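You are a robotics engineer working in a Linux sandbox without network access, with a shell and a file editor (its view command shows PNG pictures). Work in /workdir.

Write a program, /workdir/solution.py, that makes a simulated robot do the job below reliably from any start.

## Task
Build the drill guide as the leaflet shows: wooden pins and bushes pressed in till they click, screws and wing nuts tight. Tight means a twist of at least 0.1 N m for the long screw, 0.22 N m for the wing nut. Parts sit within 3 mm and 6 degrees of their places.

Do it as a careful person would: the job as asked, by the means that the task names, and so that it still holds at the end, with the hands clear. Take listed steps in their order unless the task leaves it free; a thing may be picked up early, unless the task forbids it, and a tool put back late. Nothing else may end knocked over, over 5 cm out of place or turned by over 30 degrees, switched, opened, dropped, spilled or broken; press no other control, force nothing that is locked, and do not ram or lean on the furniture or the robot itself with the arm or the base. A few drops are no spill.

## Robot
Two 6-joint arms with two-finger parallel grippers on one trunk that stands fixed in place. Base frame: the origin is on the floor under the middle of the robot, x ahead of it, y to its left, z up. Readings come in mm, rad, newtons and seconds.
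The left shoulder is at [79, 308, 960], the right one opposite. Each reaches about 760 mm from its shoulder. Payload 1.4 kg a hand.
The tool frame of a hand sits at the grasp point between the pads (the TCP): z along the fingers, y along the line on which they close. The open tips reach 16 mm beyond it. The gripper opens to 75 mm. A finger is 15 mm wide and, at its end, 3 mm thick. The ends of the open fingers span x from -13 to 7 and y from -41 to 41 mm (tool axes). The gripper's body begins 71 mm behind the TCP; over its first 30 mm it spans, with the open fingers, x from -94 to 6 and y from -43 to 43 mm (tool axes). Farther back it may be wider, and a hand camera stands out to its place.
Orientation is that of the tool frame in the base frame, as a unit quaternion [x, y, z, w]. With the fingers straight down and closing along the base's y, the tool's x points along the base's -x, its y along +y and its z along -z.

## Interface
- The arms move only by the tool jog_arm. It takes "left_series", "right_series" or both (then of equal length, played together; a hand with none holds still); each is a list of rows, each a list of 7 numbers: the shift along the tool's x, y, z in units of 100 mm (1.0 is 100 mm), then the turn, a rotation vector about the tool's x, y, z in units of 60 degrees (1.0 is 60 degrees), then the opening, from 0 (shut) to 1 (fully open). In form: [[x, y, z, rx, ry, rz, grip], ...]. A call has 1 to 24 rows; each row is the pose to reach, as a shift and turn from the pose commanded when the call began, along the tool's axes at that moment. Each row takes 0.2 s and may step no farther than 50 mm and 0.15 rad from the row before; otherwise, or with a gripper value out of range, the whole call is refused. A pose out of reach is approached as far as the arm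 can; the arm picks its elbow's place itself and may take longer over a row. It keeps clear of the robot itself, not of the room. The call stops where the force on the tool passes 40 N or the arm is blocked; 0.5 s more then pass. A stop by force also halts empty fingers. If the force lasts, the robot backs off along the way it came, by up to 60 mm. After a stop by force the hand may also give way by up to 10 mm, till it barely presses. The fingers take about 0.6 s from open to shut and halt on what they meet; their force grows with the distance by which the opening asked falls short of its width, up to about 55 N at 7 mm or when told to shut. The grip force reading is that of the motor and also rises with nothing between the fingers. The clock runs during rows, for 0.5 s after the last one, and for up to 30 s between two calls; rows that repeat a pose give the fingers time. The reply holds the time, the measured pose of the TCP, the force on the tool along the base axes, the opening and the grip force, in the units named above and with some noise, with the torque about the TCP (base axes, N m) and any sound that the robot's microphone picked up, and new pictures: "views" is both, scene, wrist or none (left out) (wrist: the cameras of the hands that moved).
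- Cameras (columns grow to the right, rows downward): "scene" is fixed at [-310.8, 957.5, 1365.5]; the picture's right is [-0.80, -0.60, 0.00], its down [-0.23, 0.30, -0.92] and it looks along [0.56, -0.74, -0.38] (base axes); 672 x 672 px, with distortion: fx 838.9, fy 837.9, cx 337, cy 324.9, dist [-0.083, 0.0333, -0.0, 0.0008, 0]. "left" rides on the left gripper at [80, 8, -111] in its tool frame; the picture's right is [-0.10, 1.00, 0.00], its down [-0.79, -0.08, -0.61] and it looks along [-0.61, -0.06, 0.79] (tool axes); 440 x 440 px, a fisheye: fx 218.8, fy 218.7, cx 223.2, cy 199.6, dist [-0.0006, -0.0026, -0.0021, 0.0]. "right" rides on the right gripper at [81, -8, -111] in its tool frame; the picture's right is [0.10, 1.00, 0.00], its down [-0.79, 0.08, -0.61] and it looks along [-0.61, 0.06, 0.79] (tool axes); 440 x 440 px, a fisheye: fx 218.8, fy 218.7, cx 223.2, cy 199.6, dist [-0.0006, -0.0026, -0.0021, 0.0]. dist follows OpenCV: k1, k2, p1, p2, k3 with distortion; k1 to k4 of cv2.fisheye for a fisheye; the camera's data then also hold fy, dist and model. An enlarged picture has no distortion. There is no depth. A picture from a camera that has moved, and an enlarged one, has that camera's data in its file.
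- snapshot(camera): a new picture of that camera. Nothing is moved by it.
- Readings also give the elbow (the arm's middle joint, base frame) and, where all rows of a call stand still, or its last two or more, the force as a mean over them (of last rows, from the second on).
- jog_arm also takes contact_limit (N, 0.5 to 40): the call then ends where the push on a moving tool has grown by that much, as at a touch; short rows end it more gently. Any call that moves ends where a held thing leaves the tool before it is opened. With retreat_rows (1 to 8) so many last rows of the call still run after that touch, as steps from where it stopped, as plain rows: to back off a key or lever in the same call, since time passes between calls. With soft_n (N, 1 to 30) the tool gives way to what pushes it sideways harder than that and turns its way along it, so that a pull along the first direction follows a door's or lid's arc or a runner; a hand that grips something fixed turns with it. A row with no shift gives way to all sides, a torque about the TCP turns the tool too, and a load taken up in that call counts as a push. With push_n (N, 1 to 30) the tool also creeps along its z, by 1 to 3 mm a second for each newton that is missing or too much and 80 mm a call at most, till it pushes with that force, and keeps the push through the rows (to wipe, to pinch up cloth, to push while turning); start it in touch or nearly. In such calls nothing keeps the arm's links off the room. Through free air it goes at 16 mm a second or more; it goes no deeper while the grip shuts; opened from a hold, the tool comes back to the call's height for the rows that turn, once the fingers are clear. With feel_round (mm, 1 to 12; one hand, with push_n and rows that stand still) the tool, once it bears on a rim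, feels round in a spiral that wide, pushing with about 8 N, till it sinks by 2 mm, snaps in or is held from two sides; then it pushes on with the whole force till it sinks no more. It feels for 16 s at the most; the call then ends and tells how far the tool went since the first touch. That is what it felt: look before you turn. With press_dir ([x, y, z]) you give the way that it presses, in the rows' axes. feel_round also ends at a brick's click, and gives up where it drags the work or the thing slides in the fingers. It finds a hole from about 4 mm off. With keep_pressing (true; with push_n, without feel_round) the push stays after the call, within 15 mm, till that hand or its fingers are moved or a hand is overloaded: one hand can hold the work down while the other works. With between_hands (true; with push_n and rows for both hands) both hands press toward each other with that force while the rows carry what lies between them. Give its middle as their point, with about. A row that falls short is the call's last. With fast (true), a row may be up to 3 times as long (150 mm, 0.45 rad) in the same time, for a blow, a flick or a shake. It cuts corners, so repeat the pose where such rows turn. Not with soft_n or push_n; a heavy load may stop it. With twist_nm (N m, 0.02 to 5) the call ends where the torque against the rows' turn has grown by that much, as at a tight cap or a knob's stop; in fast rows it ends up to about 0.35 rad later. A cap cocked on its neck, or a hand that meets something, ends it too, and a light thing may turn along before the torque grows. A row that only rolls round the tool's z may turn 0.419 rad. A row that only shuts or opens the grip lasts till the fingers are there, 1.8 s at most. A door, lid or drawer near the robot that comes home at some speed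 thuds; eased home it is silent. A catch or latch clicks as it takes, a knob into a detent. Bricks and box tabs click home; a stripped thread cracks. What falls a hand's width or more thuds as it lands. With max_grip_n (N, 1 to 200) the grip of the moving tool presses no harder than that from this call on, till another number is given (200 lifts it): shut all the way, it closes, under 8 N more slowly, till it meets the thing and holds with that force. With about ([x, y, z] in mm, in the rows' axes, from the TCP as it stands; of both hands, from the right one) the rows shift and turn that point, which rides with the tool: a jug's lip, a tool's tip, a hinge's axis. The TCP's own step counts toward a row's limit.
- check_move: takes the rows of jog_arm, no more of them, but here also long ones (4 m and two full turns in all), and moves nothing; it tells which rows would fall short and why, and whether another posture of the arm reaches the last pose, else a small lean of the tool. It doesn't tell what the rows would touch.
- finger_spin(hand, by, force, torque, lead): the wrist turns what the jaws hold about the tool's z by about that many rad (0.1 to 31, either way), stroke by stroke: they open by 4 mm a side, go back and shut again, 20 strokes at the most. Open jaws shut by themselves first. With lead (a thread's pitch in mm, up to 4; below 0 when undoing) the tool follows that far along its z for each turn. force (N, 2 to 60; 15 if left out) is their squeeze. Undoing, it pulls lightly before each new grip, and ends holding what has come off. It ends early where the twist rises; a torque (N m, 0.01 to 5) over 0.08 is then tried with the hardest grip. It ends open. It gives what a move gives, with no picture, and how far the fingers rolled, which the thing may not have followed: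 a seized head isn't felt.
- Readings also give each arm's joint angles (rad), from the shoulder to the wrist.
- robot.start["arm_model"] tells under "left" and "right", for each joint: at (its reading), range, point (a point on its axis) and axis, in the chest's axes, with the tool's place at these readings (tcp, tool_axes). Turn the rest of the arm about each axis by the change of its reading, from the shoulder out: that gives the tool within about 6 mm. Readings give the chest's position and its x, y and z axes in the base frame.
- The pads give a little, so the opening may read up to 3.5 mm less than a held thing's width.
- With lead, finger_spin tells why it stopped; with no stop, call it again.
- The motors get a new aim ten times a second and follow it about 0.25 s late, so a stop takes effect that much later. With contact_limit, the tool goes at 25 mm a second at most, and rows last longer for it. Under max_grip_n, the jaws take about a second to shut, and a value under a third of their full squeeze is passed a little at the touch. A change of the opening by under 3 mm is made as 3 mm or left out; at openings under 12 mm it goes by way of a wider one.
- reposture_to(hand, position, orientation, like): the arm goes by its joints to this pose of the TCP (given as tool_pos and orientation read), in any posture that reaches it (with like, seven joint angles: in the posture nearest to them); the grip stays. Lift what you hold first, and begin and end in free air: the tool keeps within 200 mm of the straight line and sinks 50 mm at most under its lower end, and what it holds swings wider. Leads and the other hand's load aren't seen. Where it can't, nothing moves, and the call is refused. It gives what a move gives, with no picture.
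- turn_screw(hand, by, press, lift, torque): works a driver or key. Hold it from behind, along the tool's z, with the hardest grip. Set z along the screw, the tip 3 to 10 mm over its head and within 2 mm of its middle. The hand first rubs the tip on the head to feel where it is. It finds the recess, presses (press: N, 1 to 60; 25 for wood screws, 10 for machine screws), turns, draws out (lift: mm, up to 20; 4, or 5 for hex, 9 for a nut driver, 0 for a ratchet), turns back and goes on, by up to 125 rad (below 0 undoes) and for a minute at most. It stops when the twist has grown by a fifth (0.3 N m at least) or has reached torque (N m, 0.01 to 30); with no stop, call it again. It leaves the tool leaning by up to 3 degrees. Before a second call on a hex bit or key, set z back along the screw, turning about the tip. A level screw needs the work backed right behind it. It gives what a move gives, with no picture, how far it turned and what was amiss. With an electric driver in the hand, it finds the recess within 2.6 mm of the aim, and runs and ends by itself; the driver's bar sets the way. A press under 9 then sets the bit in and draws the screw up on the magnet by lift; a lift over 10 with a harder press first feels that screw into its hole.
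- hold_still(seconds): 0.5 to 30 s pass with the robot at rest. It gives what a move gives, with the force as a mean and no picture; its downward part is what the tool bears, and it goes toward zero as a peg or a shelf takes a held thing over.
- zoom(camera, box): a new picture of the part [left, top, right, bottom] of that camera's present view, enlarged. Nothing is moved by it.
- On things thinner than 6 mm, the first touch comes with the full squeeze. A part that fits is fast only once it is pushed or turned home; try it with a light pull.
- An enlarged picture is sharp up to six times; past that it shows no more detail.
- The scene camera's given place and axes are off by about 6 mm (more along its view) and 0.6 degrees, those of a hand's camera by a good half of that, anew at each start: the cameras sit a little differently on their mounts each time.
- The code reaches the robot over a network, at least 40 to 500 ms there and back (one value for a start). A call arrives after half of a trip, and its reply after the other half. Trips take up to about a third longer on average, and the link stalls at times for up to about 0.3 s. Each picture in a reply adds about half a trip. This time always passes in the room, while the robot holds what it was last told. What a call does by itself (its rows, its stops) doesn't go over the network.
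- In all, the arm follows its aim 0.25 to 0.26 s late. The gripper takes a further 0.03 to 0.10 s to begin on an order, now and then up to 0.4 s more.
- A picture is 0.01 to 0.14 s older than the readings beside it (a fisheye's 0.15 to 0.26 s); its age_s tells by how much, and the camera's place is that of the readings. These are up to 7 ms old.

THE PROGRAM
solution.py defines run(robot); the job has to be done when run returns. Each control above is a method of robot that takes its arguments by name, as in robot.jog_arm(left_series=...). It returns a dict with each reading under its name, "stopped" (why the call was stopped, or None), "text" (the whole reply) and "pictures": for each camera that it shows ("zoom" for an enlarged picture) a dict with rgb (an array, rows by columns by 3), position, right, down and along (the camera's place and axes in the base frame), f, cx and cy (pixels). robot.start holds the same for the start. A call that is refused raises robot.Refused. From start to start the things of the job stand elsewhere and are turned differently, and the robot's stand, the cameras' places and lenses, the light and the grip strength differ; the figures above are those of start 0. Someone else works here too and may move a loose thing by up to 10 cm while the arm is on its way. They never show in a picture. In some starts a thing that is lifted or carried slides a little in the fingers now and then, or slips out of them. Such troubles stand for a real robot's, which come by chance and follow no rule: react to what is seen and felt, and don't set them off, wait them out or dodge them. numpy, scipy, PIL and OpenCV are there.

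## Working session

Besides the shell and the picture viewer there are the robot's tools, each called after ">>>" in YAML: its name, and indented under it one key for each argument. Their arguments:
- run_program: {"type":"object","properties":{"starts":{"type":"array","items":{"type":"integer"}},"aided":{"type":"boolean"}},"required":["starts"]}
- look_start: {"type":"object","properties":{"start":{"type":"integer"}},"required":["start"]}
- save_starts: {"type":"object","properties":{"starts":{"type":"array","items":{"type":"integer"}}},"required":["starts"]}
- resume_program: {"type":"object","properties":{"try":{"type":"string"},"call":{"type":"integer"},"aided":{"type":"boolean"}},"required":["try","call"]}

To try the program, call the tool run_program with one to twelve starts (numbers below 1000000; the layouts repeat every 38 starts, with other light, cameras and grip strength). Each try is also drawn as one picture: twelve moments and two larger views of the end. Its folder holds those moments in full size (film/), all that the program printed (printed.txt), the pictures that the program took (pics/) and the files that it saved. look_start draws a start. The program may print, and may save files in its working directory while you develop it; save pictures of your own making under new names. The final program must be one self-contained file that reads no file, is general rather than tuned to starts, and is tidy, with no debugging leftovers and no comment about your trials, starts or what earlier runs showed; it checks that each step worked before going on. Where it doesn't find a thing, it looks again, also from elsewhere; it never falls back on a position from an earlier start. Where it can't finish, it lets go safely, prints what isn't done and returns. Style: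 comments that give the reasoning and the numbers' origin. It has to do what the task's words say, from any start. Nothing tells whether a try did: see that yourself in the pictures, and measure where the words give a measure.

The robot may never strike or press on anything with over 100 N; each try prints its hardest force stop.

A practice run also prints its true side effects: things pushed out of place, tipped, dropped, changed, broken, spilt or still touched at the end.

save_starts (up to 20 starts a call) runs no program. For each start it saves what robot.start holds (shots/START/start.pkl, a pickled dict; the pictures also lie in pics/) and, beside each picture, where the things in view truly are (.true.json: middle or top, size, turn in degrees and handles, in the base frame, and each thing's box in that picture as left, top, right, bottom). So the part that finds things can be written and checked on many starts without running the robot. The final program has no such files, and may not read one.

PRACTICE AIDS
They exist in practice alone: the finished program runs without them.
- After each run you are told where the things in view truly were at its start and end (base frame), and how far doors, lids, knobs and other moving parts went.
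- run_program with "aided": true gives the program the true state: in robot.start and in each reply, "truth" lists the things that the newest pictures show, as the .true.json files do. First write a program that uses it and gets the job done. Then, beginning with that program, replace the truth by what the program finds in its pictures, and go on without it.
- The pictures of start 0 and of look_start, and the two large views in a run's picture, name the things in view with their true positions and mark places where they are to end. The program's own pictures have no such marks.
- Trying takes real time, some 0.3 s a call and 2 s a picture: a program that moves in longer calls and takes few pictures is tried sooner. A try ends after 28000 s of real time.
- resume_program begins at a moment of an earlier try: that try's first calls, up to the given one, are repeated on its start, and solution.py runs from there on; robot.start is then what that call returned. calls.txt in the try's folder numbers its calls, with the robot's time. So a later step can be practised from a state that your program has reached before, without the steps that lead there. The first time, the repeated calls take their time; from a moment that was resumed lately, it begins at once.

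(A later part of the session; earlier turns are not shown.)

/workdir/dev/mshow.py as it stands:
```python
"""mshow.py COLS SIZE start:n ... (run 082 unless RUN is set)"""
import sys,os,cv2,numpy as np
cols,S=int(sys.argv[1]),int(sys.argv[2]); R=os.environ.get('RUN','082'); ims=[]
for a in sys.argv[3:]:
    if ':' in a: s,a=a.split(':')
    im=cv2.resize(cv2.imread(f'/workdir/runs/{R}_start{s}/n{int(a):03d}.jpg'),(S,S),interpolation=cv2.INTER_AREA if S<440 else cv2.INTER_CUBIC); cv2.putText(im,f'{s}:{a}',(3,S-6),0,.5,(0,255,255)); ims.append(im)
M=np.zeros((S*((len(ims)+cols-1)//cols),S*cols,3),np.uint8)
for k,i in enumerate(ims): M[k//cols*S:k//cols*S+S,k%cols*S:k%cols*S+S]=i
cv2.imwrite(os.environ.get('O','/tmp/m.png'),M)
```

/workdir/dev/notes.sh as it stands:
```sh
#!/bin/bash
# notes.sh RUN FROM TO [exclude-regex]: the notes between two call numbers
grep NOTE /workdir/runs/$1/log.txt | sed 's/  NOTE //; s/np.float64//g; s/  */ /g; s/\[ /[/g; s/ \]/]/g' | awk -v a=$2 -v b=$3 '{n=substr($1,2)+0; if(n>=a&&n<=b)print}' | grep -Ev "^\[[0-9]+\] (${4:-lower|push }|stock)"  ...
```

```bash
cd /workdir && cat src/30_arm* && cat dev/dry.py
```

```text
# ======================================================================================
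# The arms
# ======================================================================================

# Joint ranges and link lengths are those of robot.start["arm_model"], written for the six
# joints that move: base yaw, shoulder, elbow, wrist pitch, wrist yaw, roll.
JOINT_LOW = np.array([-2.5, -1.536, -1.536, -1.536, -1.536, -2.059])
JOINT_HIGH = np.array([2.5, 2.059, 1.483, 1.536, 1.536, 2.059])
JOINT_AXES = np.array([Z, Y, Y, Y, Z, X])
LINKS = np.array([(20, 0, 0), (0, 0, 264), (245, 0, 60), (74, 0, 0), (0, 0, 0), (166.3, 0, -44)], float)
TOOL_AXES = np.array([[0, 0, 1.0], [0, 1, 0], [-1, 0, 0]])
STIFFNESS = np.array([72, 72, 72, 9, 8, 10.0])  # N m per rad, from pressing on the mat
FLEX = 0.25  # mm per N: by so much the readings go on down when the tool is held up
LINK_MASSES = np.array([0, 1.4, 1.0, 0.45, 0.4, 0.7])  # kg, rough: they only shape the sag


def chain(q):
    """The frame of each link at its joint, and last the tool's pose, from the arm's foot."""
    frames, R, p = [], np.eye(3), np.zeros(3)
    for angle, axis, link in zip(q, JOINT_AXES, LINKS):
        R = R @ turn(axis * angle)
        frames.append(pose(p, R))
        p = p + R @ link
    return frames + [pose(p, R @ TOOL_AXES)]


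def joints_for(T):
    """Joint angles for a tool pose (or a stack of them), elbow up. Out of reach, the arm is stretched."""
    wrist = T[..., :3, 3] - 166.3 * T[..., :3, 2] - 44 * T[..., :3, 0]
    yaw = np.arctan2(wrist[..., 1], wrist[..., 0])
    cos, sin = np.cos(yaw)[..., None], np.sin(yaw)[..., None]
    outward, sideways = cos * T[..., 0, :3] + sin * T[..., 1, :3], cos * T[..., 1, :3] - sin * T[..., 0, :3]
    side, roll = np.arcsin(np.clip(sideways[..., 2], -1, 1)), np.arctan2(sideways[..., 0], sideways[..., 1])
    pitch = np.arctan2(-T[..., 2, 2], outward[..., 2])
    out, up = np.hypot(wrist[..., 0], wrist[..., 1]) - 20 - 74 * np.cos(pitch), wrist[..., 2] + 74 * np.sin(pitch)
    upper, fore = 264, np.hypot(245, 60)
    bend = np.arccos(np.clip((out ** 2 + up ** 2 - upper ** 2 - fore ** 2) / (2 * upper * fore), -1, 1))
    shoulder = np.arctan2(out, up) - np.arctan2(fore * np.sin(bend), upper + fore * np.cos(bend))
    elbow = bend - np.arctan2(245, 60)
    return np.stack([yaw, shoulder, elbow, pitch - shoulder - elbow, side, roll], -1)


def weight_torques(q):
    """What the arm's own weight puts on each joint, N m."""
    frames = chain(q)
    origins = np.array([frame[:3, 3] for frame in frames]) / 1000
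    weights = np.outer(LINK_MASSES, -9.81 * Z)
    moments = np.cross((origins[:-1] + origins[1:]) / 2, weights)
    about_joints = np.cumsum(moments[::-1], 0)[::-1] - np.cross(origins[:-1], np.cumsum(weights[::-1], 0)[::-1])
    return np.array([frame[:3, :3] @ axis @ m for frame, axis, m in zip(frames, JOINT_AXES, about_joints)])


def levers(q):
    """How far (m) the fingertips move for one rad of each joint."""
    frames = chain(q)
    tip = place(frames[-1], 12 * Z)
    return np.array([np.cross(frame[:3, :3] @ axis, tip - frame[:3, 3]) for frame, axis in zip(frames, JOINT_AXES)]) / 1000


USUAL_TORQUES = weight_torques([0, 0.7, -0.2, 0.9, 0, 0])  # at work over the mat


def off_shelf(x, z):
    """The distance from the shelf that the arms stand on: it ends 90 mm ahead of their feet and 90 mm under them."""
    return np.hypot(np.maximum(x - 90, 0), np.maximum(z + 90, 0))


def finger_pieces(opening):
    """The two fingers as convex pieces in the tool's frame: a blunt tip, a wedge and a long heel.

    The tips end at 16 mm, but are felt to touch about 1 mm sooner.
    """
    sections = [(17, -5, 3), (-11, -30, 7.5), (-35, -54, 17), (-48, -96, 22), (-71, -96, 28)]  # z, back edge, thickness
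    return [np.vstack([block((back, 6.5), side * (opening / 2 + np.array([0, thick])), (z,))
                       for z, back, thick in piece])
            for side in (-1, 1) for piece in (sections[:2], sections[1:3], sections[2:])]


HAND_PIECES = [block((-96, 8), (-45, 45), (-88, -66)), block((-74, -14), (-30, 30), (-205, -88))]
CAMERA_PIECES = [np.array([(x, y, z) for x, z in ((82, -137), (99, -124), (87, -106), (70, -119)) for y in (-22, 22)], float),
                 block((-14, 72), (-14, 14), (-128, -116))]

# An arm's errors: its foot's place (3), joint zeros (6), sag per N m (6), the camera's seat
# (3 + 3) and the foot's tilt (2). The spreads follow the figures given for the robot.
ERROR_SPREAD = np.r_[150, 150, 3, [0.02] * 6, 1e-5, 0.0015, 0.0015, 0.008, 0.008, 1e-5,
                     [3.5] * 3, [0.007] * 3, [0.012] * 2]


class Arm:
    """One arm. Its methods take and give true poses in the bench's frame."""

    def __init__(self, robot, name, latest):
        self.robot, self.name, self.latest = robot, name, latest
        self.side = 1 if name == "left" else -1
        self.foot = np.array([60.0, 300.0 * self.side, 960.0])
        self.errors = np.zeros(len(ERROR_SPREAD))
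        self.lens = {key: value for key, value in robot.start["pictures"][name].items() if key != "rgb"}
        self.mount = inverse(self.read_pose()) @ shifted(camera_pose(self.lens), -self.foot)
        self.mat_colour = np.zeros(3)  # as this hand's camera renders it
        self.opening, self.aim = 75.0, self.read_pose()
        self.adrift = False  # then the aim is only roughly the pose that is commanded
        self.held, self.hold = None, None  # what the fingers hold, and its pose in the tool's frame
        self.span, self.taken_from = 0.0, None  # the opening with which it was taken, and how it lay
        self.free = 0.0  # the upward force that is read with nothing borne
        self.heard = ""  # the sounds that came with this arm's moves
        self.barred = []  # poses that it has failed to get to in the present step

    # ---- between readings and truth

    def read(self, what):
        return self.latest[f"{self.name}_{what}"]

    def read_pose(self):
        axes = Rotation.from_quat(self.read("orientation")).as_matrix()
        return pose(np.array(self.read("tool_pos")) - self.foot, axes)

    def base(self):
        return self.foot + self.errors[:3]

    def stand(self, errors):
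        return pose(self.foot + errors[:3], turn((*errors[21:23], 0)))

    def flange(self, q, torques, errors):
        return self.stand(errors) @ chain(q + errors[3:9] + errors[9:15] * torques)[-1]

    def seat(self, errors):
        return pose(errors[15:18], turn(errors[18:21]))

    def true_pose(self, reading):
        q = joints_for(reading)
        return self.flange(q, weight_torques(q), self.errors)

    def joints(self, T):
        """The joint readings at which the tool truly is at T."""
        q = joints_for(inverse(self.stand(self.errors)) @ T) - self.errors[3:9]
        return q - self.errors[9:15] * weight_torques(q)

    def pose(self):
        return self.true_pose(self.read_pose())

    def eye(self):
        """The camera's true pose in the tool's frame."""
        return self.mount @ self.seat(self.errors)

    def width(self):
        return self.read("gripper_width")

    def slack(self, T):
        """How far (rad) the joints stay from their limits and from a straight elbow at T.

        The wrist also has to keep off the robot's shelf and the other arm at rest; 150 mm count as 1 rad.
        """
        q = joints_for(inverse(self.stand(self.errors)) @ T)
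        read = q - self.errors[3:9] - self.errors[9:15] * USUAL_TORQUES
        straight = np.minimum(q[..., 2], read[..., 2]) + np.arctan2(245, 60) - 0.25
        x, y, z = np.moveaxis(T[..., :3, 3] - 166.3 * T[..., :3, 2] - 44 * T[..., :3, 0] - self.base(), -1, 0)
        room = np.minimum(off_shelf(x, z), np.hypot(np.maximum(x - 311, 0), np.maximum(self.side * (y - 35) + 590, 0)))
        return np.min([np.minimum(read - JOINT_LOW, JOINT_HIGH - read).min(-1), straight, (room - 50) / 150], 0)

    def is_barred(self, T):
        return any(distance < 40 and angle < 0.2 for distance, angle in (gap(T, other) for other in self.barred))

    def off_body(self, T):
        """The room (mm) that is left at T between the hand and the robot's own shelf and feet.

        check_move shows that it keeps the camera's middle 40 mm from them, and the hand, with the
        fingers wide open, 20 mm. The camera keeps 50 mm higher still, or the shelf would block its view.
        """
        x, y, z = place(self.aim_for(T), np.vstack([self.mount[:3, 3], HAND_PIECES[0], *finger_pieces(75)])).T
        z[0] -= 50
        room = np.minimum(off_shelf(x, z), np.hypot(x, y) - 50)
        return min(room[0] - 40, room[1:].min() - 20)

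    # ---- moving

    def call(self, control, **arguments):
        reply = getattr(self.robot, control)(**arguments)
        self.latest.update(reply)
        self.heard += f"{reply.get('heard') or ''} "
        if reply.get("heard"):  # DEV
            note("HEARD", reply["heard"])  # DEV
        if self.held and self.opening == 0 and abs(self.width() - self.span) > 2.5:
            self.span = self.width()
            self.anchor()
            raise Lost(self.held, "has slipped in the fingers" if self.span > 1.5 else "has slipped out of the fingers")
        return reply

    def jog(self, rows, **options):
        return self.call("jog_arm", **{f"{self.name}_series": rows}, **options)

    def send(self, aims, **options):
        """Runs through aims, given as the poses that would be read. Returns why it stopped early, if it did."""
        path = [self.aim]
        for aim in aims:
            distance, angle = gap(path[-1], aim)
            count = int(np.ceil(max(distance / 48, angle / 0.146) / (3 if options.get("fast") else 1)))
            path += [blend(path[-1], aim, i / count) for i in range(1, count)] + [aim]
        for first in range(1, len(path), 24):
            steps = inverse(self.aim) @ path[first:first + 24]
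            reply = self.jog([[*(T[:3, 3] / 100).tolist(), *(turn_vector(T) / np.radians(60)).tolist(),
                               self.opening / 75] for T in steps], **options)
            if reply["stopped"] or "out of reach" in reply["text"]:
                self.anchor()
                return reply["stopped"] or "a pose was out of reach"
            self.aim = path[first + len(steps) - 1]
        if self.adrift:
            self.anchor()
        return None

    def anchor(self):
        """Makes the present pose the commanded one, where that is no longer known."""
        try:
            self.call("reposture_to", hand=self.name, position=self.read("tool_pos"),
                      orientation=self.read("orientation"), like=self.read("joint angles"))
            self.adrift = False
        except self.robot.Refused:  # too close to the robot's own body
            self.adrift = True
        self.aim = self.read_pose()

    def aim_for(self, T, push=0.0):
        """What to aim at for the tool to be at T and to push down there (N)."""
        q = self.joints(T)
        return chain(q - levers(q) @ Z * push / STIFFNESS)[-1]

    def line(self, goal, step=20.0, swing=0.12):
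        start = self.pose()
        distance, angle = gap(start, goal)
        count = int(np.ceil(max(distance / step, angle / swing, 1)))
        return [blend(start, goal, (i + 1) / count) for i in range(count)]

    def follow(self, poses, wait=2, **options):
        """Runs through poses, bearing what is held. The rows of waiting let the arm come to rest."""
        weight = WEIGHTS.get(self.held.kind, 0) if self.held else 0
        aims = [self.aim_for(T, -weight) for T in poses]
        return self.send(aims + aims[-1:] * wait, **options)

    def aim_moved(self, shift, push=0.0):
        """The aim moved on by a shift (mm) and by more downward push (N).

        Sideways shifts go mostly to the soft wrist joints: the friction of shoulder and elbow
        would swallow them, and in touch they then change the downward push least.
        """
        arms = levers(joints_for(self.read_pose()))
        yields = arms / STIFFNESS[:, None]
        force = np.linalg.solve(arms.T @ yields, np.multiply(shift, (1, 1, 0)) / 1000) - push * Z
        return chain(joints_for(shifted(self.aim, Z * shift[2])) + yields @ force)[-1]

    def nudge(self, shift=(0, 0, 0), push=0.0, rows=1, wait=2):
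        goal = self.aim_moved(shift, push)
        return self.send([blend(self.aim, goal, min((i + 1) / rows, 1)) for i in range(rows + wait)])

    def wiggle(self, *radii, swing=0.0):
        """Circles the aim round its place, and turns it to and fro (rad). In touch, 4 mm are a sideways force of 1 N."""
        aims = [self.aim_moved(point) for radius in radii for point in circle(radius, 0, count=6)]
        yaws = np.linspace(0.5, 1, len(aims)) * swing * np.sin(np.arange(1, len(aims) + 1) * 2 * np.pi / 5)
        return self.send([swung(aim, aim[:3, 3], yaw * Z) for aim, yaw in zip(aims, yaws)] + [self.aim] * 2)

    def trim(self, goal, across=0.6, up=1.5, tries=5, most=np.inf):
        """Takes out the few mm by which friction and sag leave the tool off a pose, unless it bears over `most` N."""
        for _ in range(tries):
            miss = goal[:3, 3] - self.pose()[:3, 3]
            off = np.array([np.hypot(*miss[:2]) > across] * 2 + [abs(miss[2]) > up])
            if not off.any() or self.bearing() > most or self.nudge(np.clip(miss * off * 0.9, -6, 6)):
                break

    def rise(self, height):
        """Straight up, slowly, as the fingers or the part may still be between things. Friction swallows the first 5 mm."""
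        steps = [shifted(self.pose(), Z * dz) for dz in np.arange(height + 5, 1, -4.0)[::-1]]
        self.follow([T for T in steps if self.slack(T) > 0] or [self.pose()])

    def relax(self):
        """Takes the push off, so that the arm does not spring when it lets go, but stays in touch."""
        load = self.bearing() - self.free
        if load > 2:
            rest, rows = shifted(self.read_pose(), Z * FLEX * (load - 1)), int(load / 4) + 2
            self.send([blend(self.aim, rest, min((i + 1) / rows, 1)) for i in range(rows + 1)])

    def bearing(self):
        """The upward force on the tool. It is good to about 1 N; the sideways ones are not."""
        return self.read("contact_force")[2]

    def twist(self):
        """The torque (N m) of the roll joint. Its lag behind the aim tells that better than the reading."""
        return STIFFNESS[5] * turn_vector(inverse(self.read_pose()) @ self.aim)[2]

    def grip(self, opening, **options):
        """Moves the fingers alone and returns the opening that they reach."""
        self.opening = float(np.clip(opening, 0, 75))
        self.jog([[0.0] * 6 + [self.opening / 75]] * 3, **options)
        return self.width()

    # ---- looking

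    def snapshot(self):
        return View(self, self.robot.snapshot(camera=self.name)["pictures"][self.name])

    def close_up(self, points, margin=6.0):
        """An enlarged picture that holds the given points, with a margin in mm."""
        local = place(inverse(self.pose() @ self.eye()), np.atleast_2d(points))
        pixels = project(self.lens, local)
        half = np.ptp(pixels, axis=0).max() / 2 + margin * self.lens["f"] / np.linalg.norm(local, axis=1).min()
        half = np.clip(half, 37, 150)  # a box of 74 px is the sixfold enlargement
        centre = np.clip((pixels.min(0) + pixels.max(0)) / 2, half, 439 - half)
        box = np.r_[centre - half, centre + half].tolist()
        return View(self, self.robot.zoom(camera=self.name, box=box)["pictures"]["zoom"])


"""offline dry run of the planner with ideal moves"""
import sys; sys.path.insert(0,'/workdir/dev')
from ex import *
def fake(cell):
    for a in cell.arms: a.here=cell.home(a); a.opening=75
    Arm.pose=lambda a:a.here
    Arm.width=lambda a:a.opening if not a.held else a.span
    def follow(a,poses,**k): a.here=poses[-1]
    Arm.follow=follow
    main.look_at=lambda *a:True
    def take(cell,thing,g):
        a=g.arm; a.opening=g.opening; cell.travel(a,shifted(g.pose,HOVER*Z)); a.held,a.hold,a.span,a.taken_from=thing,g.hold,g.width,thing.pose; a.opening=0; a.here=shifted(g.pose,28*Z); return True
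    def put_down(cell,a,target,opening):
        t=a.held; cell.travel(a,shifted(target@inverse(a.hold),10*Z)); a.held=None; a.opening=opening; a.here=shifted(a.here,12*Z)
        print('    move',t.kind,t.middle.round(),round(tilt_of(t.pose)),'->',place(target,t.solid.middle).round(),round(tilt_of(target)),a.name[0]); t.pose=target
        if t.kind in RIGHTS_ITSELF and 0.1<tilt_of(t.pose)<35: t.pose=let_down(cell,t.kind,swung(t.pose,t.pose[:3,3],unit(np.cross(t.pose[:3,2],Z))*np.radians(tilt_of(t.pose))),t)
    def pull(cell,stud,shift):
        b=cell.board; start=place(b.pose,stud); a,T=reach_for(cell,start,10*Z,22,onward=shift); a.opening=22; cell.travel(a,shifted(T,30*Z))
        cell.move(b,towed(b.pose,stud,start+shift)); a.here=shifted(T,shift+22*Z)
        print('    pull',stud[1],shift.round(),a.name[0],round(lean_of(T)),'slack %.2f'%a.slack(T),'->',b.pose[:2,3].round(),round(np.degrees(heading(b.pose[:3,0]))))
    main.take,main.put_down,main.pull=take,put_down,pull
if __name__=='__main__':
  full=sys.argv[1]=='full'; STATE['quiet']=() if full else ('plan',)
  for s in sys.argv[2:]:
    cell=unpickle(f'/workdir/runs/014_start{s}/found3.pk')['cell']; fake(cell); t0=time.time()
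    print('START',s,'feet',cell.left.base().round(),'excess %.0f'%beyond_reach(cell,cell.board.pose),'goal',work_place(cell)[:2,3],'%.0f'%beyond_reach(cell,work_place(cell)))
    try:
        for i,seat in enumerate(SEATS):
            if i in (0,4): bring_board(cell); cell.lane=[]; print('  board',cell.board.pose[:2,3].round(),'excess %.0f'%beyond_reach(cell,cell.board.pose),'%.0fs'%(time.time()-t0))
            if not full and i>=4: break
            t=next_part(cell,seat)
            if full or i in(2,3):
                a,target=deliver(cell,t,seat); cell.travel(a,shifted(target@inverse(a.hold),(seat.travel+14)*Z)); a.held=None; a.opening=a.span+12
            else: target=seat.poses(cell)[0]
            t.pose,t.seat=target,seat
            if full and seat.kind=='wing nut': print('    stroke',len(stroke_for(cell,t,place(target,5*Z),48,180,np.array([-1.0,0,17]))[1])*STEP)
            if full and seat.kind=='screw': print('    stroke',len(stroke_for(cell,t,place(target,38*Z),20,160)[1])*STEP)
        print('  OK %.0fs'%(time.time()-t0))
    except Trouble as e: print('  TROUBLE',e)
```

```bash
cd /workdir && grep -n "TROUBLE\|DONE" runs/085_start35/printed.txt | cut -c1-140 | head -60; echo; grep -n "TROUBLE\|DONE" runs/085_start37/printed.txt | cut -c1-140 | head -20
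```

```text
1:[317] TROUBLE the board has moved
2:[355] TROUBLE the board is not where it was seen
3:[384] TROUBLE the board has moved
4:[400] TROUBLE the board is not where it was seen
5:[429] TROUBLE the board has moved
6:[445] TROUBLE the board is not where it was seen
7:[476] TROUBLE the board has moved
8:[491] TROUBLE the board is not where it was seen
9:[524] TROUBLE the board has moved
10:[541] TROUBLE the board is not where it was seen
11:[798] TROUBLE the left arm was stopped: a pose was out of reach
12:[1039] TROUBLE the board does not show where it was seen
13:[1064] TROUBLE the board does not show where it was seen
14:[1089] TROUBLE the board does not show where it was seen
15:[1114] TROUBLE the board does not show where it was seen
16:[1139] TROUBLE the board does not show where it was seen
17:[1164] TROUBLE the board does not show where it was seen
18:[1189] TROUBLE the board does not show where it was seen
19:[1214] TROUBLE the board does not show where it was seen
20:[1239] TROUBLE the board does not show where it was seen
21:[1264] TROUBLE the board does not show where it was seen
22:[1289] TROUBLE the board does not show where it was seen
23:[1314] TROUBLE the board does not show where it was seen

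1:[231] TROUBLE the fence has slipped out of the fingers
2:[520] TROUBLE no hand gets the screw at [ 427. -173.  747.] to its seat
3:[562] TROUBLE no hand gets the screw at [ 427. -173.  747.] to its seat
4:[562] TROUBLE no hand gets the screw at [ 427. -173.  747.] to its seat
5:[562] TROUBLE no hand gets the screw at [ 427. -173.  747.] to its seat
6:[562] TROUBLE no hand gets the screw at [ 427. -173.  747.] to its seat
7:[562] TROUBLE no hand gets the screw at [ 427. -173.  747.] to its seat
8:[562] TROUBLE no hand gets the screw at [ 427. -173.  747.] to its seat
9:[562] TROUBLE no hand gets the screw at [ 427. -173.  747.] to its seat
10:[562] TROUBLE no hand gets the screw at [ 427. -173.  747.] to its seat
11:[562] TROUBLE no hand gets the screw at [ 427. -173.  747.] to its seat
12:[562] TROUBLE no hand gets the screw at [ 427. -173.  747.] to its seat
13:[562] TROUBLE no hand gets the screw at [ 427. -173.  747.] to its seat
14:[562] TROUBLE no hand gets the screw at [ 427. -173.  747.] to its seat
```

```bash
cd /workdir && W=130 dev/notes.sh 085_start35 0 560 "lower|push |floor|grip|in hand" | head -90
```

```text
[87] calibrated [4.9 -153.6 -5.3] [2.8 -152. -2.2] [(0.77), (0.66), (0.65)]
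[87] candidate stop block [596.4 -350.6 752.] 0 0.88 0.70
[87] candidate stop block [358.2 -497.4 752.] 0 0.85 0.80
[87] candidate stop block [582.4 -334.1 752.] 0 0.23 0.26
[87] candidate stop block [617.6 -372. 752.] 0 0.21 0.15
[87] candidate blue bush [590.2 124.5 752.5] 0 0.95 0.79
[87] candidate blue bush [440. 151.3 752.5] 0 0.91 0.84
[87] candidate blue bush [370.1 89.8 752.5] 0 0.89 0.77
[87] candidate blue bush [367.9 155.8 752.5] 0 0.88 0.83
[87] candidate blue bush [590.1 124.5 752.5] 0 0.31 0.79
[87] candidate blue bush [590.3 124.4 752.5] 0 0.28 0.79
[87] candidate blue bush [595.1 127.6 753.1] 37 0.26 0.41
[87] candidate red bush [562.8 295.3 752.5] 0 0.90 0.62
[87] candidate red bush [559.9 259.6 752.5] 0 0.90 0.70
[87] candidate red bush [444.2 308.8 752.5] 0 0.89 0.73
[87] candidate red bush [562.7 295.3 752.5] 0 0.24 0.62
[87] candidate index pin [427.4 350.5 750.5] 0 0.93 0.53
[87] candidate index pin [432.9 350.5 750.] 24 0.25 0.30
[87] candidate index pin [427.1 350.4 750.5] 0 0.21 0.54
[87] candidate index pin [433.3 348.8 749.9] 24 0.20 0.13
[87] candidate wing nut [385.3 -303.2 749.9] 90 0.58 0.59
[87] candidate wing nut [531.2 -481.3 750.5] 90 0.55 0.65
[87] candidate wing nut [555.6 328.4 749.9] 90 0.42 0.29
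[87] candidate wing nut [517.7 -475.1 748.9] 120 0.27 0.33
[87] candidate wing nut [552.1 241. 750.5] 90 0.26 0.25
[87] candidate screw [555.3 222.4 747.2] 89 0.72 0.39
[87] candidate screw [547.7 333.7 747.7] 82 0.72 0.54
[87] candidate screw [496.8 449.9 745.6] 49 0.49 0.01
[87] candidate screw [565.4 258.7 758.3] 46 0.35 0.53
[87] candidate screw [539. 205.1 753.2] 65 0.35 0.22
[89] look wing nut 0.80 [1.1 -0.2 -0.] 90.48 -0.00 #0
[110] look wing nut 0.82 [-0.1 1.3 0.1] 89.57 -0.00 #2
[114] look board 0.76 [0. -1.2 -0.1] -0.13 #3
[120] pulled [-16.4 -1.8 0.] [0.8 0.6 -2.2] 6.90 [5.4, -0.4, -2.2]
[124] look board 0.76 [0.2 0.2 0.3] 2.78 #4
[129] look board 0.69 [-0.5 0. -0.1] 2.82 #5
[134] pulled [-18.7 -2.1 -0.] [1.6 0.9 -3.1] 6.90 [-7.7, -2.8, -0.9]
[138] look board 0.70 [0.1 -0.7 0.6] -0.09 #6
[143] look plate 0.90 [-0.1 -1.4 0.1] -0.35 #7
[164] look plate 0.86 [-0.4 -1.2 -0.5] 0.04 #9
[166] look fence 0.88 [0.1 -1.2 -0.3] -0.14 #10
[166] look plate 0.85 [-0.8 -1.6 -0.8] -0.37 #11
[188] look fence 0.82 [0.1 -0.8 -0.5] 179.87 #13
[188] look plate 0.79 [3.3 -0.9 0.5] -0.21 #14
[191] look board 0.75 [-0.5 1.8 -0.1] -0.26 #15
[191] look plate 0.87 [-2.1 1.3 -0.3] 0.20 #16
[197] pulled [-48.4 -5.4 -0.] [1.8 6.8 -2.5] 6.90 [1.6, 3.8, -1.7]
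[201] look board 0.77 [-0.2 0.2 0.3] 8.20 #17
[201] look plate 0.89 [-1.9 -0.3 0.3] 8.51 #18
[205] look board 0.75 [-0.1 1.3 -0.3] 8.33 #19
[205] look plate 0.76 [0.3 0.6 0.1] 8.73 #20
[211] pulled [-92.8 -16.9 -0.] [3.2 1.2 -3.3] 6.80 [3.2, 1.3, -1.4]
[215] look board 0.62 [-0.6 0.7 0.5] -7.39 #21
[215] look plate 0.75 [-5.2 2.1 0.4] -9.13 #22
[219] look board 0.77 [-1.1 -1. -0.3] -7.60 #23
[219] look plate 0.90 [0.6 0.4 -0.] -9.30 #24
[225] pulled [-49.4 0.1 -0.] [2.7 6.2 -3.9] 6.90 [2.4, 3.3, -3.4]
[229] look board 0.77 [0.4 2. 0.3] 0.84 #25
[229] look plate 0.76 [-1.2 -0. -0.2] -0.84 #26
[229] plan pin [525. 246. 764.] 0 [(0.1, 'l', 21, True)]
[231] look pin 0.49 [-0. 1.3 0.] 0.00 0.00 #27
[242] work pin 0.83 [-0.1 2. 0.] 0.85 #29
[248] felt 0.57 2.30
[250] work pin 0.97 [1.4 1.6 0.] 1.14 #31
[257] hop [-0. -0.1 -5.3] 4.42 [0. 0. 0.] [0.4 -0.2 -0.]
[261] HEARD snap
[261] pushed [-1.7 0.9 -16.1] 12.46
[265] work pin 0.94 [-0. -0.7 0.] 1.09 #32
[265] high pin 0.91 [-0.4 0. -0.7] #33
[265] DONE 0 pin t=522 cpu=78
[265] plan pin [525. 288. 764.] 0 [(0.1, 'l', 21, True)]
[267] look pin 0.48 [0.3 -0.4 0.] 0.00 0.00 #34
[277] work pin 0.81 [-0.8 0.3 0.] 0.91 #36
[284] felt 0.70 2.40
[286] work pin 0.97 [1.6 0.3 0.] 1.08 #38
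[296] hop [-0.5 0.4 -6.4] 5.52 [0. 0. 0.] [0.4 -0.3 -0.]
[299] HEARD snap
[299] pushed [-0.5 0.4 -16.4] 13.30
[303] work pin 0.94 [-0.3 -0.7 0.] 0.98 #39
[303] high pin 0.91 [-0.3 0.3 -0.9] #40
[303] DONE 1 pin t=579 cpu=79
[303] plan fence [330.1 -125.4 752.1] 0 [(0.0, 'l', 15, True)]
[306] look fence 0.79 [-0.8 -0.7 -0.3] 179.76 #41
[306] look plate 0.85 [-0.5 -3.2 -0.1] -0.90 #42
[316] work fence 0.64 [-0.8 -1.2 0.] 1.00 #44
[317] seek 0.83 [-54.2 1.4 0.1] 0.09 #45
[317] work fence 0.90 [-0.1 -1.4 0.] 0.14 #46
[317] TROUBLE the board has moved
[330] plan fence [329.1 -125.6 752.4] 0 []
[330] plan fence [329.1 -125.6 752.4] 0 []
```

```bash
cd /workdir && W=130 dev/notes.sh 085_start35 541 1070 "lower|push |floor|grip" | head -110
```

```text
[541] look board 0.42 [-5.7 -100.1 0.1] 7.46 #99
[541] look plate 0.57 [7.3 -88.2 0.2] 0.86 #100
[541] TROUBLE the board is not where it was seen
[552] seek 0.66 [52.6 -10.4 -0.1] 0.84 #101
[552] slab guesses [(array([460., -114., 768.]), 0, (0.65)), (array([460., -114., 769.]), 0, (0.65))]
[557] look board 0.77 [-0.6 -0.6 0.1] 0.86 #102
[557] look plate 0.89 [3.9 0.1 -0.1] 1.71 #103
[557] plan fence [329.6 -129.4 752.1] 0 [(0.0, 'l', 15, True)]
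[559] look fence 0.79 [-0.9 -1.7 -0.2] -0.23 #104
[559] look plate 0.88 [0.5 -1.2 0.3] 1.64 #105
[568] in hand fence 0.91 [-0. 0.6 0.1] [0.3 -0.3 -0.1] #106
[568] work fence 0.68 [1.4 0.8 0.] 1.08 #107
[569] seek 0.64 [0. 0.4 -0.] 1.08 #108
[569] work fence 0.67 [-0. -0.4 0.] 1.08 #109
[586] hop [-0.6 0.2 -33.5] 32.28 [0. 0. 0.] [0.4 -0.3 -0.]
[587] pushed [-0.1 0. -34.] 31.91
[591] work fence 0.70 [-0.7 -1.3 0.] 0.80 #110
[592] seek 0.65 [-0. 0. 0.1] 1.02 #111
[592] work fence 0.70 [0. -0.1 0.] 0.83 #112
[592] high fence 0.84 [-0.2 0.2 -0.2] #113
[592] DONE 2 fence t=1207 cpu=134
[592] plan plate [420.4 -118. 769.1] 0 [(0.3, 'l', 15, True)]
[595] look plate 0.88 [-1. 0.4 0.2] 1.70 #114
[604] in hand plate 0.89 [-0.2 1.7 0.3] [0.2 0.1 0.2] #115
[604] work plate 0.70 [0.6 1.6 0.] 0.93 #116
[616] hop [-0.7 -0.1 -12.8] 11.35 [0. 0. 0.] [0.4 -0.3 -0.]
[618] pushed [0.7 1.6 -13.8] 11.44
[622] work plate 0.75 [0. 0.5 0.] 0.99 #117
[622] high plate 0.86 [-0.3 -0.8 0.8] #118
[622] DONE 3 plate t=1251 cpu=134
[622] plan screw [555.3 222.4 747.2] 89 [(13.4, 'l', 39, True), (27.3, 'l', 15, False)]
[625] look screw 0.75 [-2.4 -1.7 0.4] 82.58 -0.88 #119
[625] plan screw [552.9 220.7 747.6] 83 [(27.0, 'l', 39, False)]
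[627] look screw 0.73 [-0. 0.5 -0.1] 82.99 -0.65 #120
[641] in hand screw 0.79 [-1.1 -3.7 -0.8] [-0.2 1.4 -0.] #121
[652] plan screw [422.4 -13.8 767.6] 86 [(10.7, 'r', 48, True), (27.7, 'l', 15, False)]
[656] look screw 0.80 [-1.7 2.2 0.1] 85.75 -0.66 #122
[678] in hand screw 0.89 [1.2 -0.9 1.1] [0.5 1.3 -0.1] #123
[678] work screw 0.87 [-1. -0.3 0.] 1.22 #124
[683] felt 3.18 2.40
[685] in hand screw 0.89 [0.1 -0. -0.] [0.1 -0. 0.1] #125
[685] work screw 0.98 [0.4 -0.8 0.] 1.16 #126
[696] hop [0.9 0. -12.8] 11.97 [0. 0. 0.] [0.4 0.3 -0.]
[697] pushed [-1. 0.7 -14.5] 12.89
[698] pushed [-0.3 0.3 -14.5] 12.97
[709] work screw 0.81 [0.2 -1.5 0.] 0.49 #127
[709] high screw 0.46 [-1. -11.6 19.4] #128
[711] work screw 0.87 [-0. 0.1 0.] 0.54 #129
[711] high screw 0.47 [-2. -9.3 21.9] #130
[711] astray 21.85 [-3.1 -8.2 4.8]
[711] plan screw [496.2 -43.3 800.] 4 [(3.0, 'l', 15, True)]
[713] work screw 0.91 [0.5 0.7 0.] 0.65 #131
[713] high screw 0.43 [-0.3 -13.8 19.5] #132
[726] in hand screw 0.40 [-2. 0.6 1.5] [0.4 0.1 -0.] #133
[726] work screw 0.92 [-2.1 -0. 0.] 1.10 #134
[733] felt 5.53 2.40
[735] in hand screw 0.37 [-0.1 0.1 -0.] [0.1 0.1 -0.] #135
[735] work screw 0.91 [1.5 1.7 0.] 1.32 #136
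[741] hop [-0.7 -0.1 -0.3] -0.45 [0. 0. 0.] [0.5 -0.2 -0.]
[743] in hand screw 0.40 [3.7 0.1 0.2] [0.1 -5.5 0.3] #137
[745] in hand screw 0.51 [-5.4 0.3 0.3] [0.5 8.1 -1.3] #138
[745] work screw 0.97 [-0.2 -0.5 0.] 1.31 #139
[751] hop [-3.1 0.7 -1.4] 0.47 [-3.2 0. 0.] [0.1 -0.3 -0.]
[753] in hand screw 0.37 [-0.1 -0. 0.] [0. -0. -0.] #140
[753] work screw 0.97 [-0.9 -1.6 0.] 1.06 #141
[759] hop [-0.1 -0.5 -0.] -0.76 [0.4 0. 0.] [0.2 0.1 -0.]
[761] in hand screw 0.52 [0.9 0.6 -0.] [0.2 -1.3 0.] #142
[761] work screw 0.89 [0.4 0.5 0.] 1.02 #143
[767] hop [-3.1 -0.9 -0.] -0.66 [-3.6 -0.8 -0.] [-0.2 -0.2 -0.]
[769] in hand screw 0.42 [2.5 -0.2 0.1] [0.1 -3.6 0.1] #144
[771] in hand screw 0.46 [2.5 -0.1 0.1] [-0.1 -3.5 -0.2] #145
[771] work screw 0.89 [0.3 1.3 0.] 1.33 #146
[779] hop [0.4 1.9 -1.3] 0.38 [0.4 1.2 0.] [0.2 -0.3 0.]
[781] in hand screw 0.67 [10.5 1.6 1.6] [1. -17.3 2.3] #147
[784] in hand screw 0.60 [0.5 0.3 0.] [0.3 -0.1 0.4] #148
[784] work screw 0.89 [-0.5 -0.4 0.] 1.21 #149
[793] hop [-7.5 0.4 -4.] 3.38 [-4.4 0. 0.] [0.1 0.2 0.]
[798] TROUBLE the left arm was stopped: a pose was out of reach
[801] in hand screw 0.71 [-0.8 -0.2 0.8] [0.5 0.8 0.] #150
[814] plan screw [420.9 -40.3 784.4] 7 [(3.0, 'l', 21, True)]
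[816] look screw 0.76 [-3.9 0.3 -16.2] 84.48 -0.00 #151
[816] plan screw [417. -40. 768.2] 84 [(24.7, 'l', 15, False)]
[818] look screw 0.74 [1.4 1.1 -0.1] 84.70 -0.00 #152
[829] in hand screw 0.71 [-3. -4.3 -5.2] [0.2 -1.2 0.] #153
[841] plan screw [420.6 -41.1 767.6] 86 [(8.5, 'l', 45, True)]
[844] look screw 0.80 [3. 6.1 0.1] 85.72 -0.40 #154
[860] in hand screw 0.96 [-0. 0. -2.2] [0.4 0. 0.] #155
[860] work screw 0.94 [-0.3 -2.3 0.] 0.61 #156
[871] felt 2.26 2.80
[873] in hand screw 0.95 [-0. -0.1 -0.] [-0.1 -0.1 0.] #157
[873] work screw 0.99 [0.7 0.6 0.] 0.63 #158
[883] hop [-0.1 -0.5 -12.7] 11.88 [0. 0. 0.] [0.5 -0.2 -0.]
[884] pushed [0.1 1. -13.9] 12.31
[887] pushed [0.2 0.9 -15.] 12.89
[895] work screw 0.84 [0. 0.2 0.] 0.58 #159
[895] high screw 0.51 [4.6 0.4 12.1] #160
[897] work screw 0.89 [0.8 1.8 0.] 0.86 #161
[897] high screw 0.56 [2.2 2.3 21.9] #162
[897] astray 21.90 [1.3 4. 4.8]
[897] plan screw [500.9 -29.1 800.1] 5 [(3.0, 'l', 21, True)]
[900] work screw 0.90 [-0.3 -0.7 0.] 0.91 #163
[900] high screw 0.77 [-1. -0.9 20.8] #164
[911] in hand screw 0.93 [3.1 -0.1 2.7] [0.4 -6.8 0.1] #165
[911] work screw 0.84 [-1. -0.4 0.] 0.85 #166
[917] felt 2.44 2.90
[919] in hand screw 0.90 [0.1 0.1 0.] [0.1 -0. 0.1] #167
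[919] work screw 0.97 [1.2 1.6 0.] 1.14 #168
[926] hop [0. 0.2 -0.6] -0.02 [0. 0. 0.] [0.5 -0.2 -0.]
[928] in hand screw 0.91 [0.1 -0.1 -0.] [-0.2 -0. 0.] #169
[928] work screw 0.97 [-0.3 -0.5 0.] 1.12 #170
```

View /workdir/runs/085_start35/film.png

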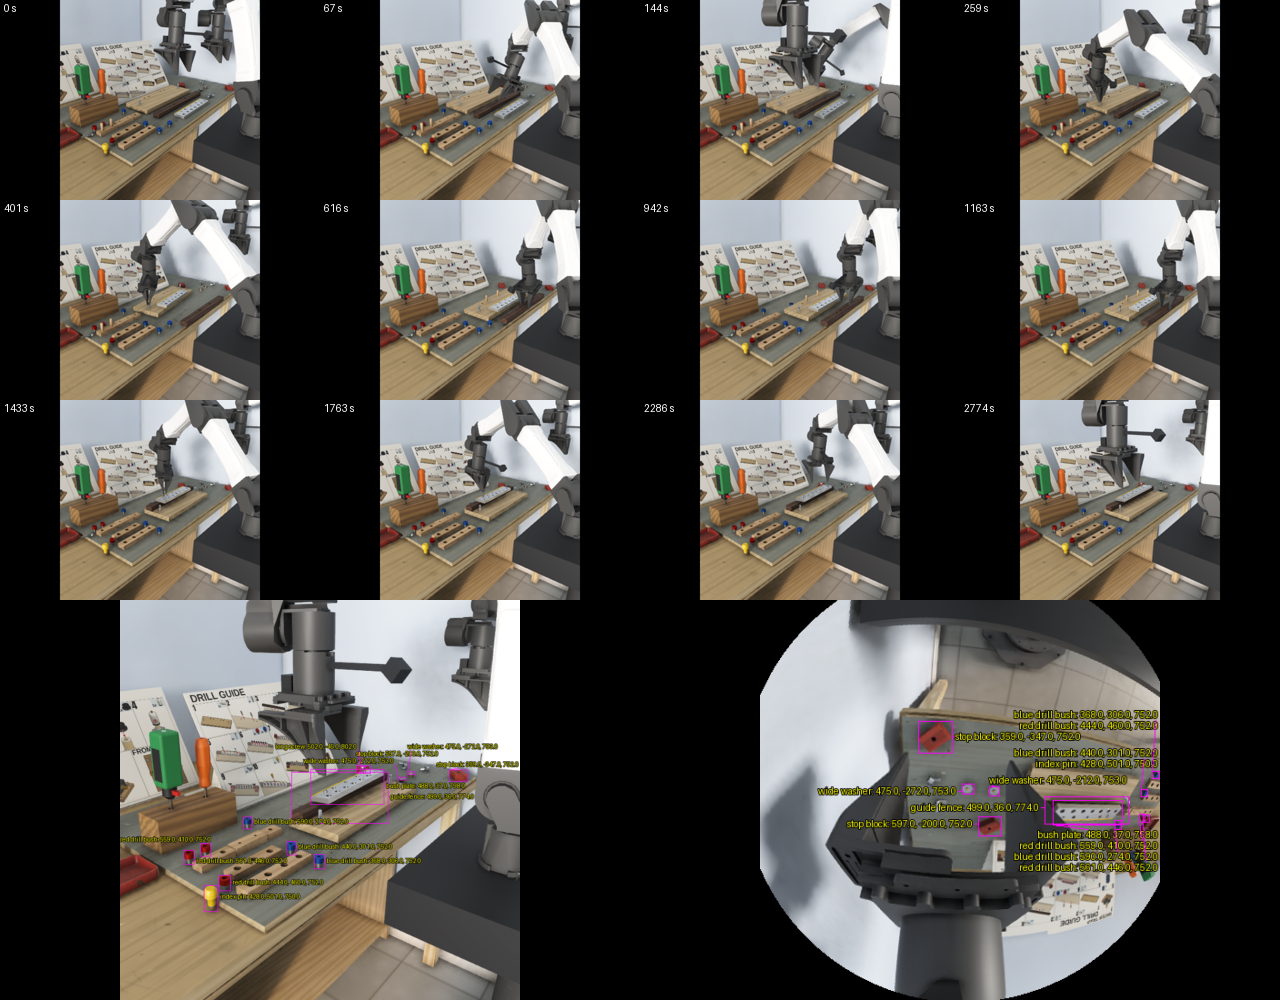

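```bash
cd /workdir && W=130 dev/notes.sh 085_start35 928 1070 "lower|push |floor" | head -60; W=120 dev/notes.sh 085_start35 317 400 "lower|push |floor|grip|in hand" | head -40; RUN=085 python dev/mshow.py 3 440 35:44 45 46 128 130 164
```

```text
[928] in hand screw 0.91 [0.1 -0.1 -0.] [-0.2 -0. 0.] #169
[928] work screw 0.97 [-0.3 -0.5 0.] 1.12 #170
[933] hop [-1.7 -0.5 -0.8] -0.18 [-2.4 0. 0.] [0.5 -0. -0.]
[935] in hand screw 0.92 [-0.1 0. -0.] [0. 0. 0.] #171
[935] work screw 0.99 [-0.1 -0.1 0.] 1.00 #172
[941] hop [-4.9 0.3 -0.7] -0.14 [-3.6 0. 0.] [0.9 -0.4 -0.]
[943] in hand screw 0.92 [0. -0. 0.] [-0. 0. 0.] #173
[943] work screw 0.98 [-0.3 -0.6 0.] 0.92 #174
[952] hop [-2.2 0.8 -1.2] 0.30 [-2.8 0.4 0.] [0.2 -0.2 -0.]
[954] in hand screw 0.92 [0. -0. -0.] [-0. -0. 0.] #175
[954] work screw 0.97 [0.4 0.4 0.] 0.99 #176
[962] hop [-0.8 0.2 -17.7] 17.67 [0.8 -0.4 0.] [0.5 0.1 -0.]
[962] pushed [0. 0. -17.7] 17.67
[968] work screw 0.98 [-0.1 -0.3 0.] 0.97 #177
[968] high screw 0.88 [-0.6 0.3 5.9] #178
[968] DONE 4 screw t=1787 cpu=158
[968] plan screw [547.7 333.7 747.7] 82 [(6.4, 'l', 48, True)]
[971] look screw 0.49 [-2.3 -1.4 0.] 82.11 -1.82 #179
[971] plan screw [545.4 332.3 747.7] 82 [(6.4, 'l', 48, True)]
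[973] look screw 0.46 [-2.6 0.6 -0.9] 84.65 -1.71 #180
[973] plan screw [542.9 332.9 746.9] 85 [(6.9, 'l', 48, True)]
[975] look screw 0.55 [0.7 -0.9 -0.2] 85.19 -0.94 #181
[975] plan screw [543.6 332. 746.7] 85 [(9.1, 'l', 48, True), (24.4, 'l', 15, False)]
[977] look screw 0.52 [-0.7 -0.4 0.2] 84.54 -1.49 #182
[977] plan screw [542.9 331.7 746.9] 85 [(9.1, 'l', 45, True), (24.5, 'l', 15, False)]
[979] look screw 0.47 [0.1 5.1 -0.3] 85.51 2.01 #183
[979] plan screw [543. 336.8 746.6] 86 [(8.9, 'l', 48, True), (24.1, 'l', 15, False)]
[981] look screw 0.52 [1.8 -2.9 1.] 82.56 -1.36 #184
[981] plan screw [544.8 333.8 747.6] 83 [(7.7, 'l', 48, True), (22.2, 'l', 15, False)]
[983] look screw 0.55 [-1. 0.5 0.1] 82.24 -1.82 #185
[1007] grip 3.30 6 [-0.8 -1.6 3.2] [-2.3 -0.5 0.8]
[1012] in hand screw 0.92 [1.6 0.8 -7.2] [0.4 0.1 -0.] #186
[1012] work screw 0.88 [0.4 -0.4 0.] 1.04 #187
[1019] felt 3.40 2.80
[1021] in hand screw 0.91 [0.1 -0.1 0.] [0.1 0.1 -0.1] #188
[1021] work screw 0.99 [-0.8 -1.7 0.] 0.94 #189
[1028] hop [-0.4 0.6 -16.1] 16.10 [0. 0. 0.] [0.4 -0.3 -0.]
[1028] pushed [0. 0. -16.1] 16.10
[1038] work screw 0.44 [1.1 7.8 0.] 0.70 #190
[1039] seek 0.41 [0.3 2.6 0.2] 1.14 #191
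[1039] work screw 0.38 [1.2 4.7 0.] 0.60 #192
[1039] TROUBLE the board does not show where it was seen
[1053] seek 0.41 [0.2 2.7 0.3] 0.89 #193
[1053] slab guesses [(array([455., -114., 768.]), 0, (0.27)), (array([460., -114., 769.]), 0, (0.39))]
[1058] look board 0.79 [-0.6 -1.3 -0.2] 1.10 #194
[1063] work screw 0.41 [1.8 7.7 0.] 0.73 #195
[1064] seek 0.41 [0.7 1. 0.1] 1.17 #196
[1064] work screw 0.44 [1.8 6. 0.] 0.63 #197
[1064] TROUBLE the board does not show where it was seen
[317] seek 0.83 [-54.2 1.4 0.1] 0.09 #45
[317] work fence 0.90 [-0.1 -1.4 0.] 0.14 #46
[317] TROUBLE the board has moved
[330] plan fence [329.1 -125.6 752.4] 0 []
[330] plan fence [329.1 -125.6 752.4] 0 []
[334] look blue bush 0.95 [0.6 0.2 -0.] 0.00 -0.00 #48
[353] look blue bush 0.80 [1. -0.2 0.] 0.00 0.00 #50
[355] look board 0.27 [-4.8 -1.1 -0.2] 1.16 #51
[355] look plate 0.53 [5.4 3.3 -0.1] -0.73 #52
[355] TROUBLE the board is not where it was seen
[366] seek 0.61 [53.7 0. -0.2] 0.83 #53
[366] slab guesses [(array([462., -114., 768.]), 0, (0.59)), (array([462., -114., 769.]), 0, (0.6))]
[371] look board 0.76 [-0.7 -0.6 -0.1] 0.85 #54
[371] look plate 0.91 [1.9 2.9 -0.2] -0.70 #55
[371] plan fence [329.1 -125.6 752.4] 0 [(0.0, 'l', 15, True)]
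[373] look fence 0.79 [-0.7 -1.2 -0.7] -0.42 #56
[373] look plate 0.85 [0.3 -1.1 -0.] -0.92 #57
[383] work fence 0.69 [1.3 0.9 0.] 0.99 #59
[384] seek 0.83 [-54.8 8. 0.] 0.16 #60
[384] work fence 0.90 [0. -8.1 0.] 0.15 #61
[384] TROUBLE the board has moved
[396] plan fence [329.1 -127.2 752.4] 0 []
[396] plan fence [329.1 -127.2 752.4] 0 []
[400] look board 0.27 [-4.8 -1.3 -0.2] 1.09 #63
[400] look plate 0.51 [3.9 0.7 -0.] -0.63 #64
[400] TROUBLE the board is not where it was seen
```

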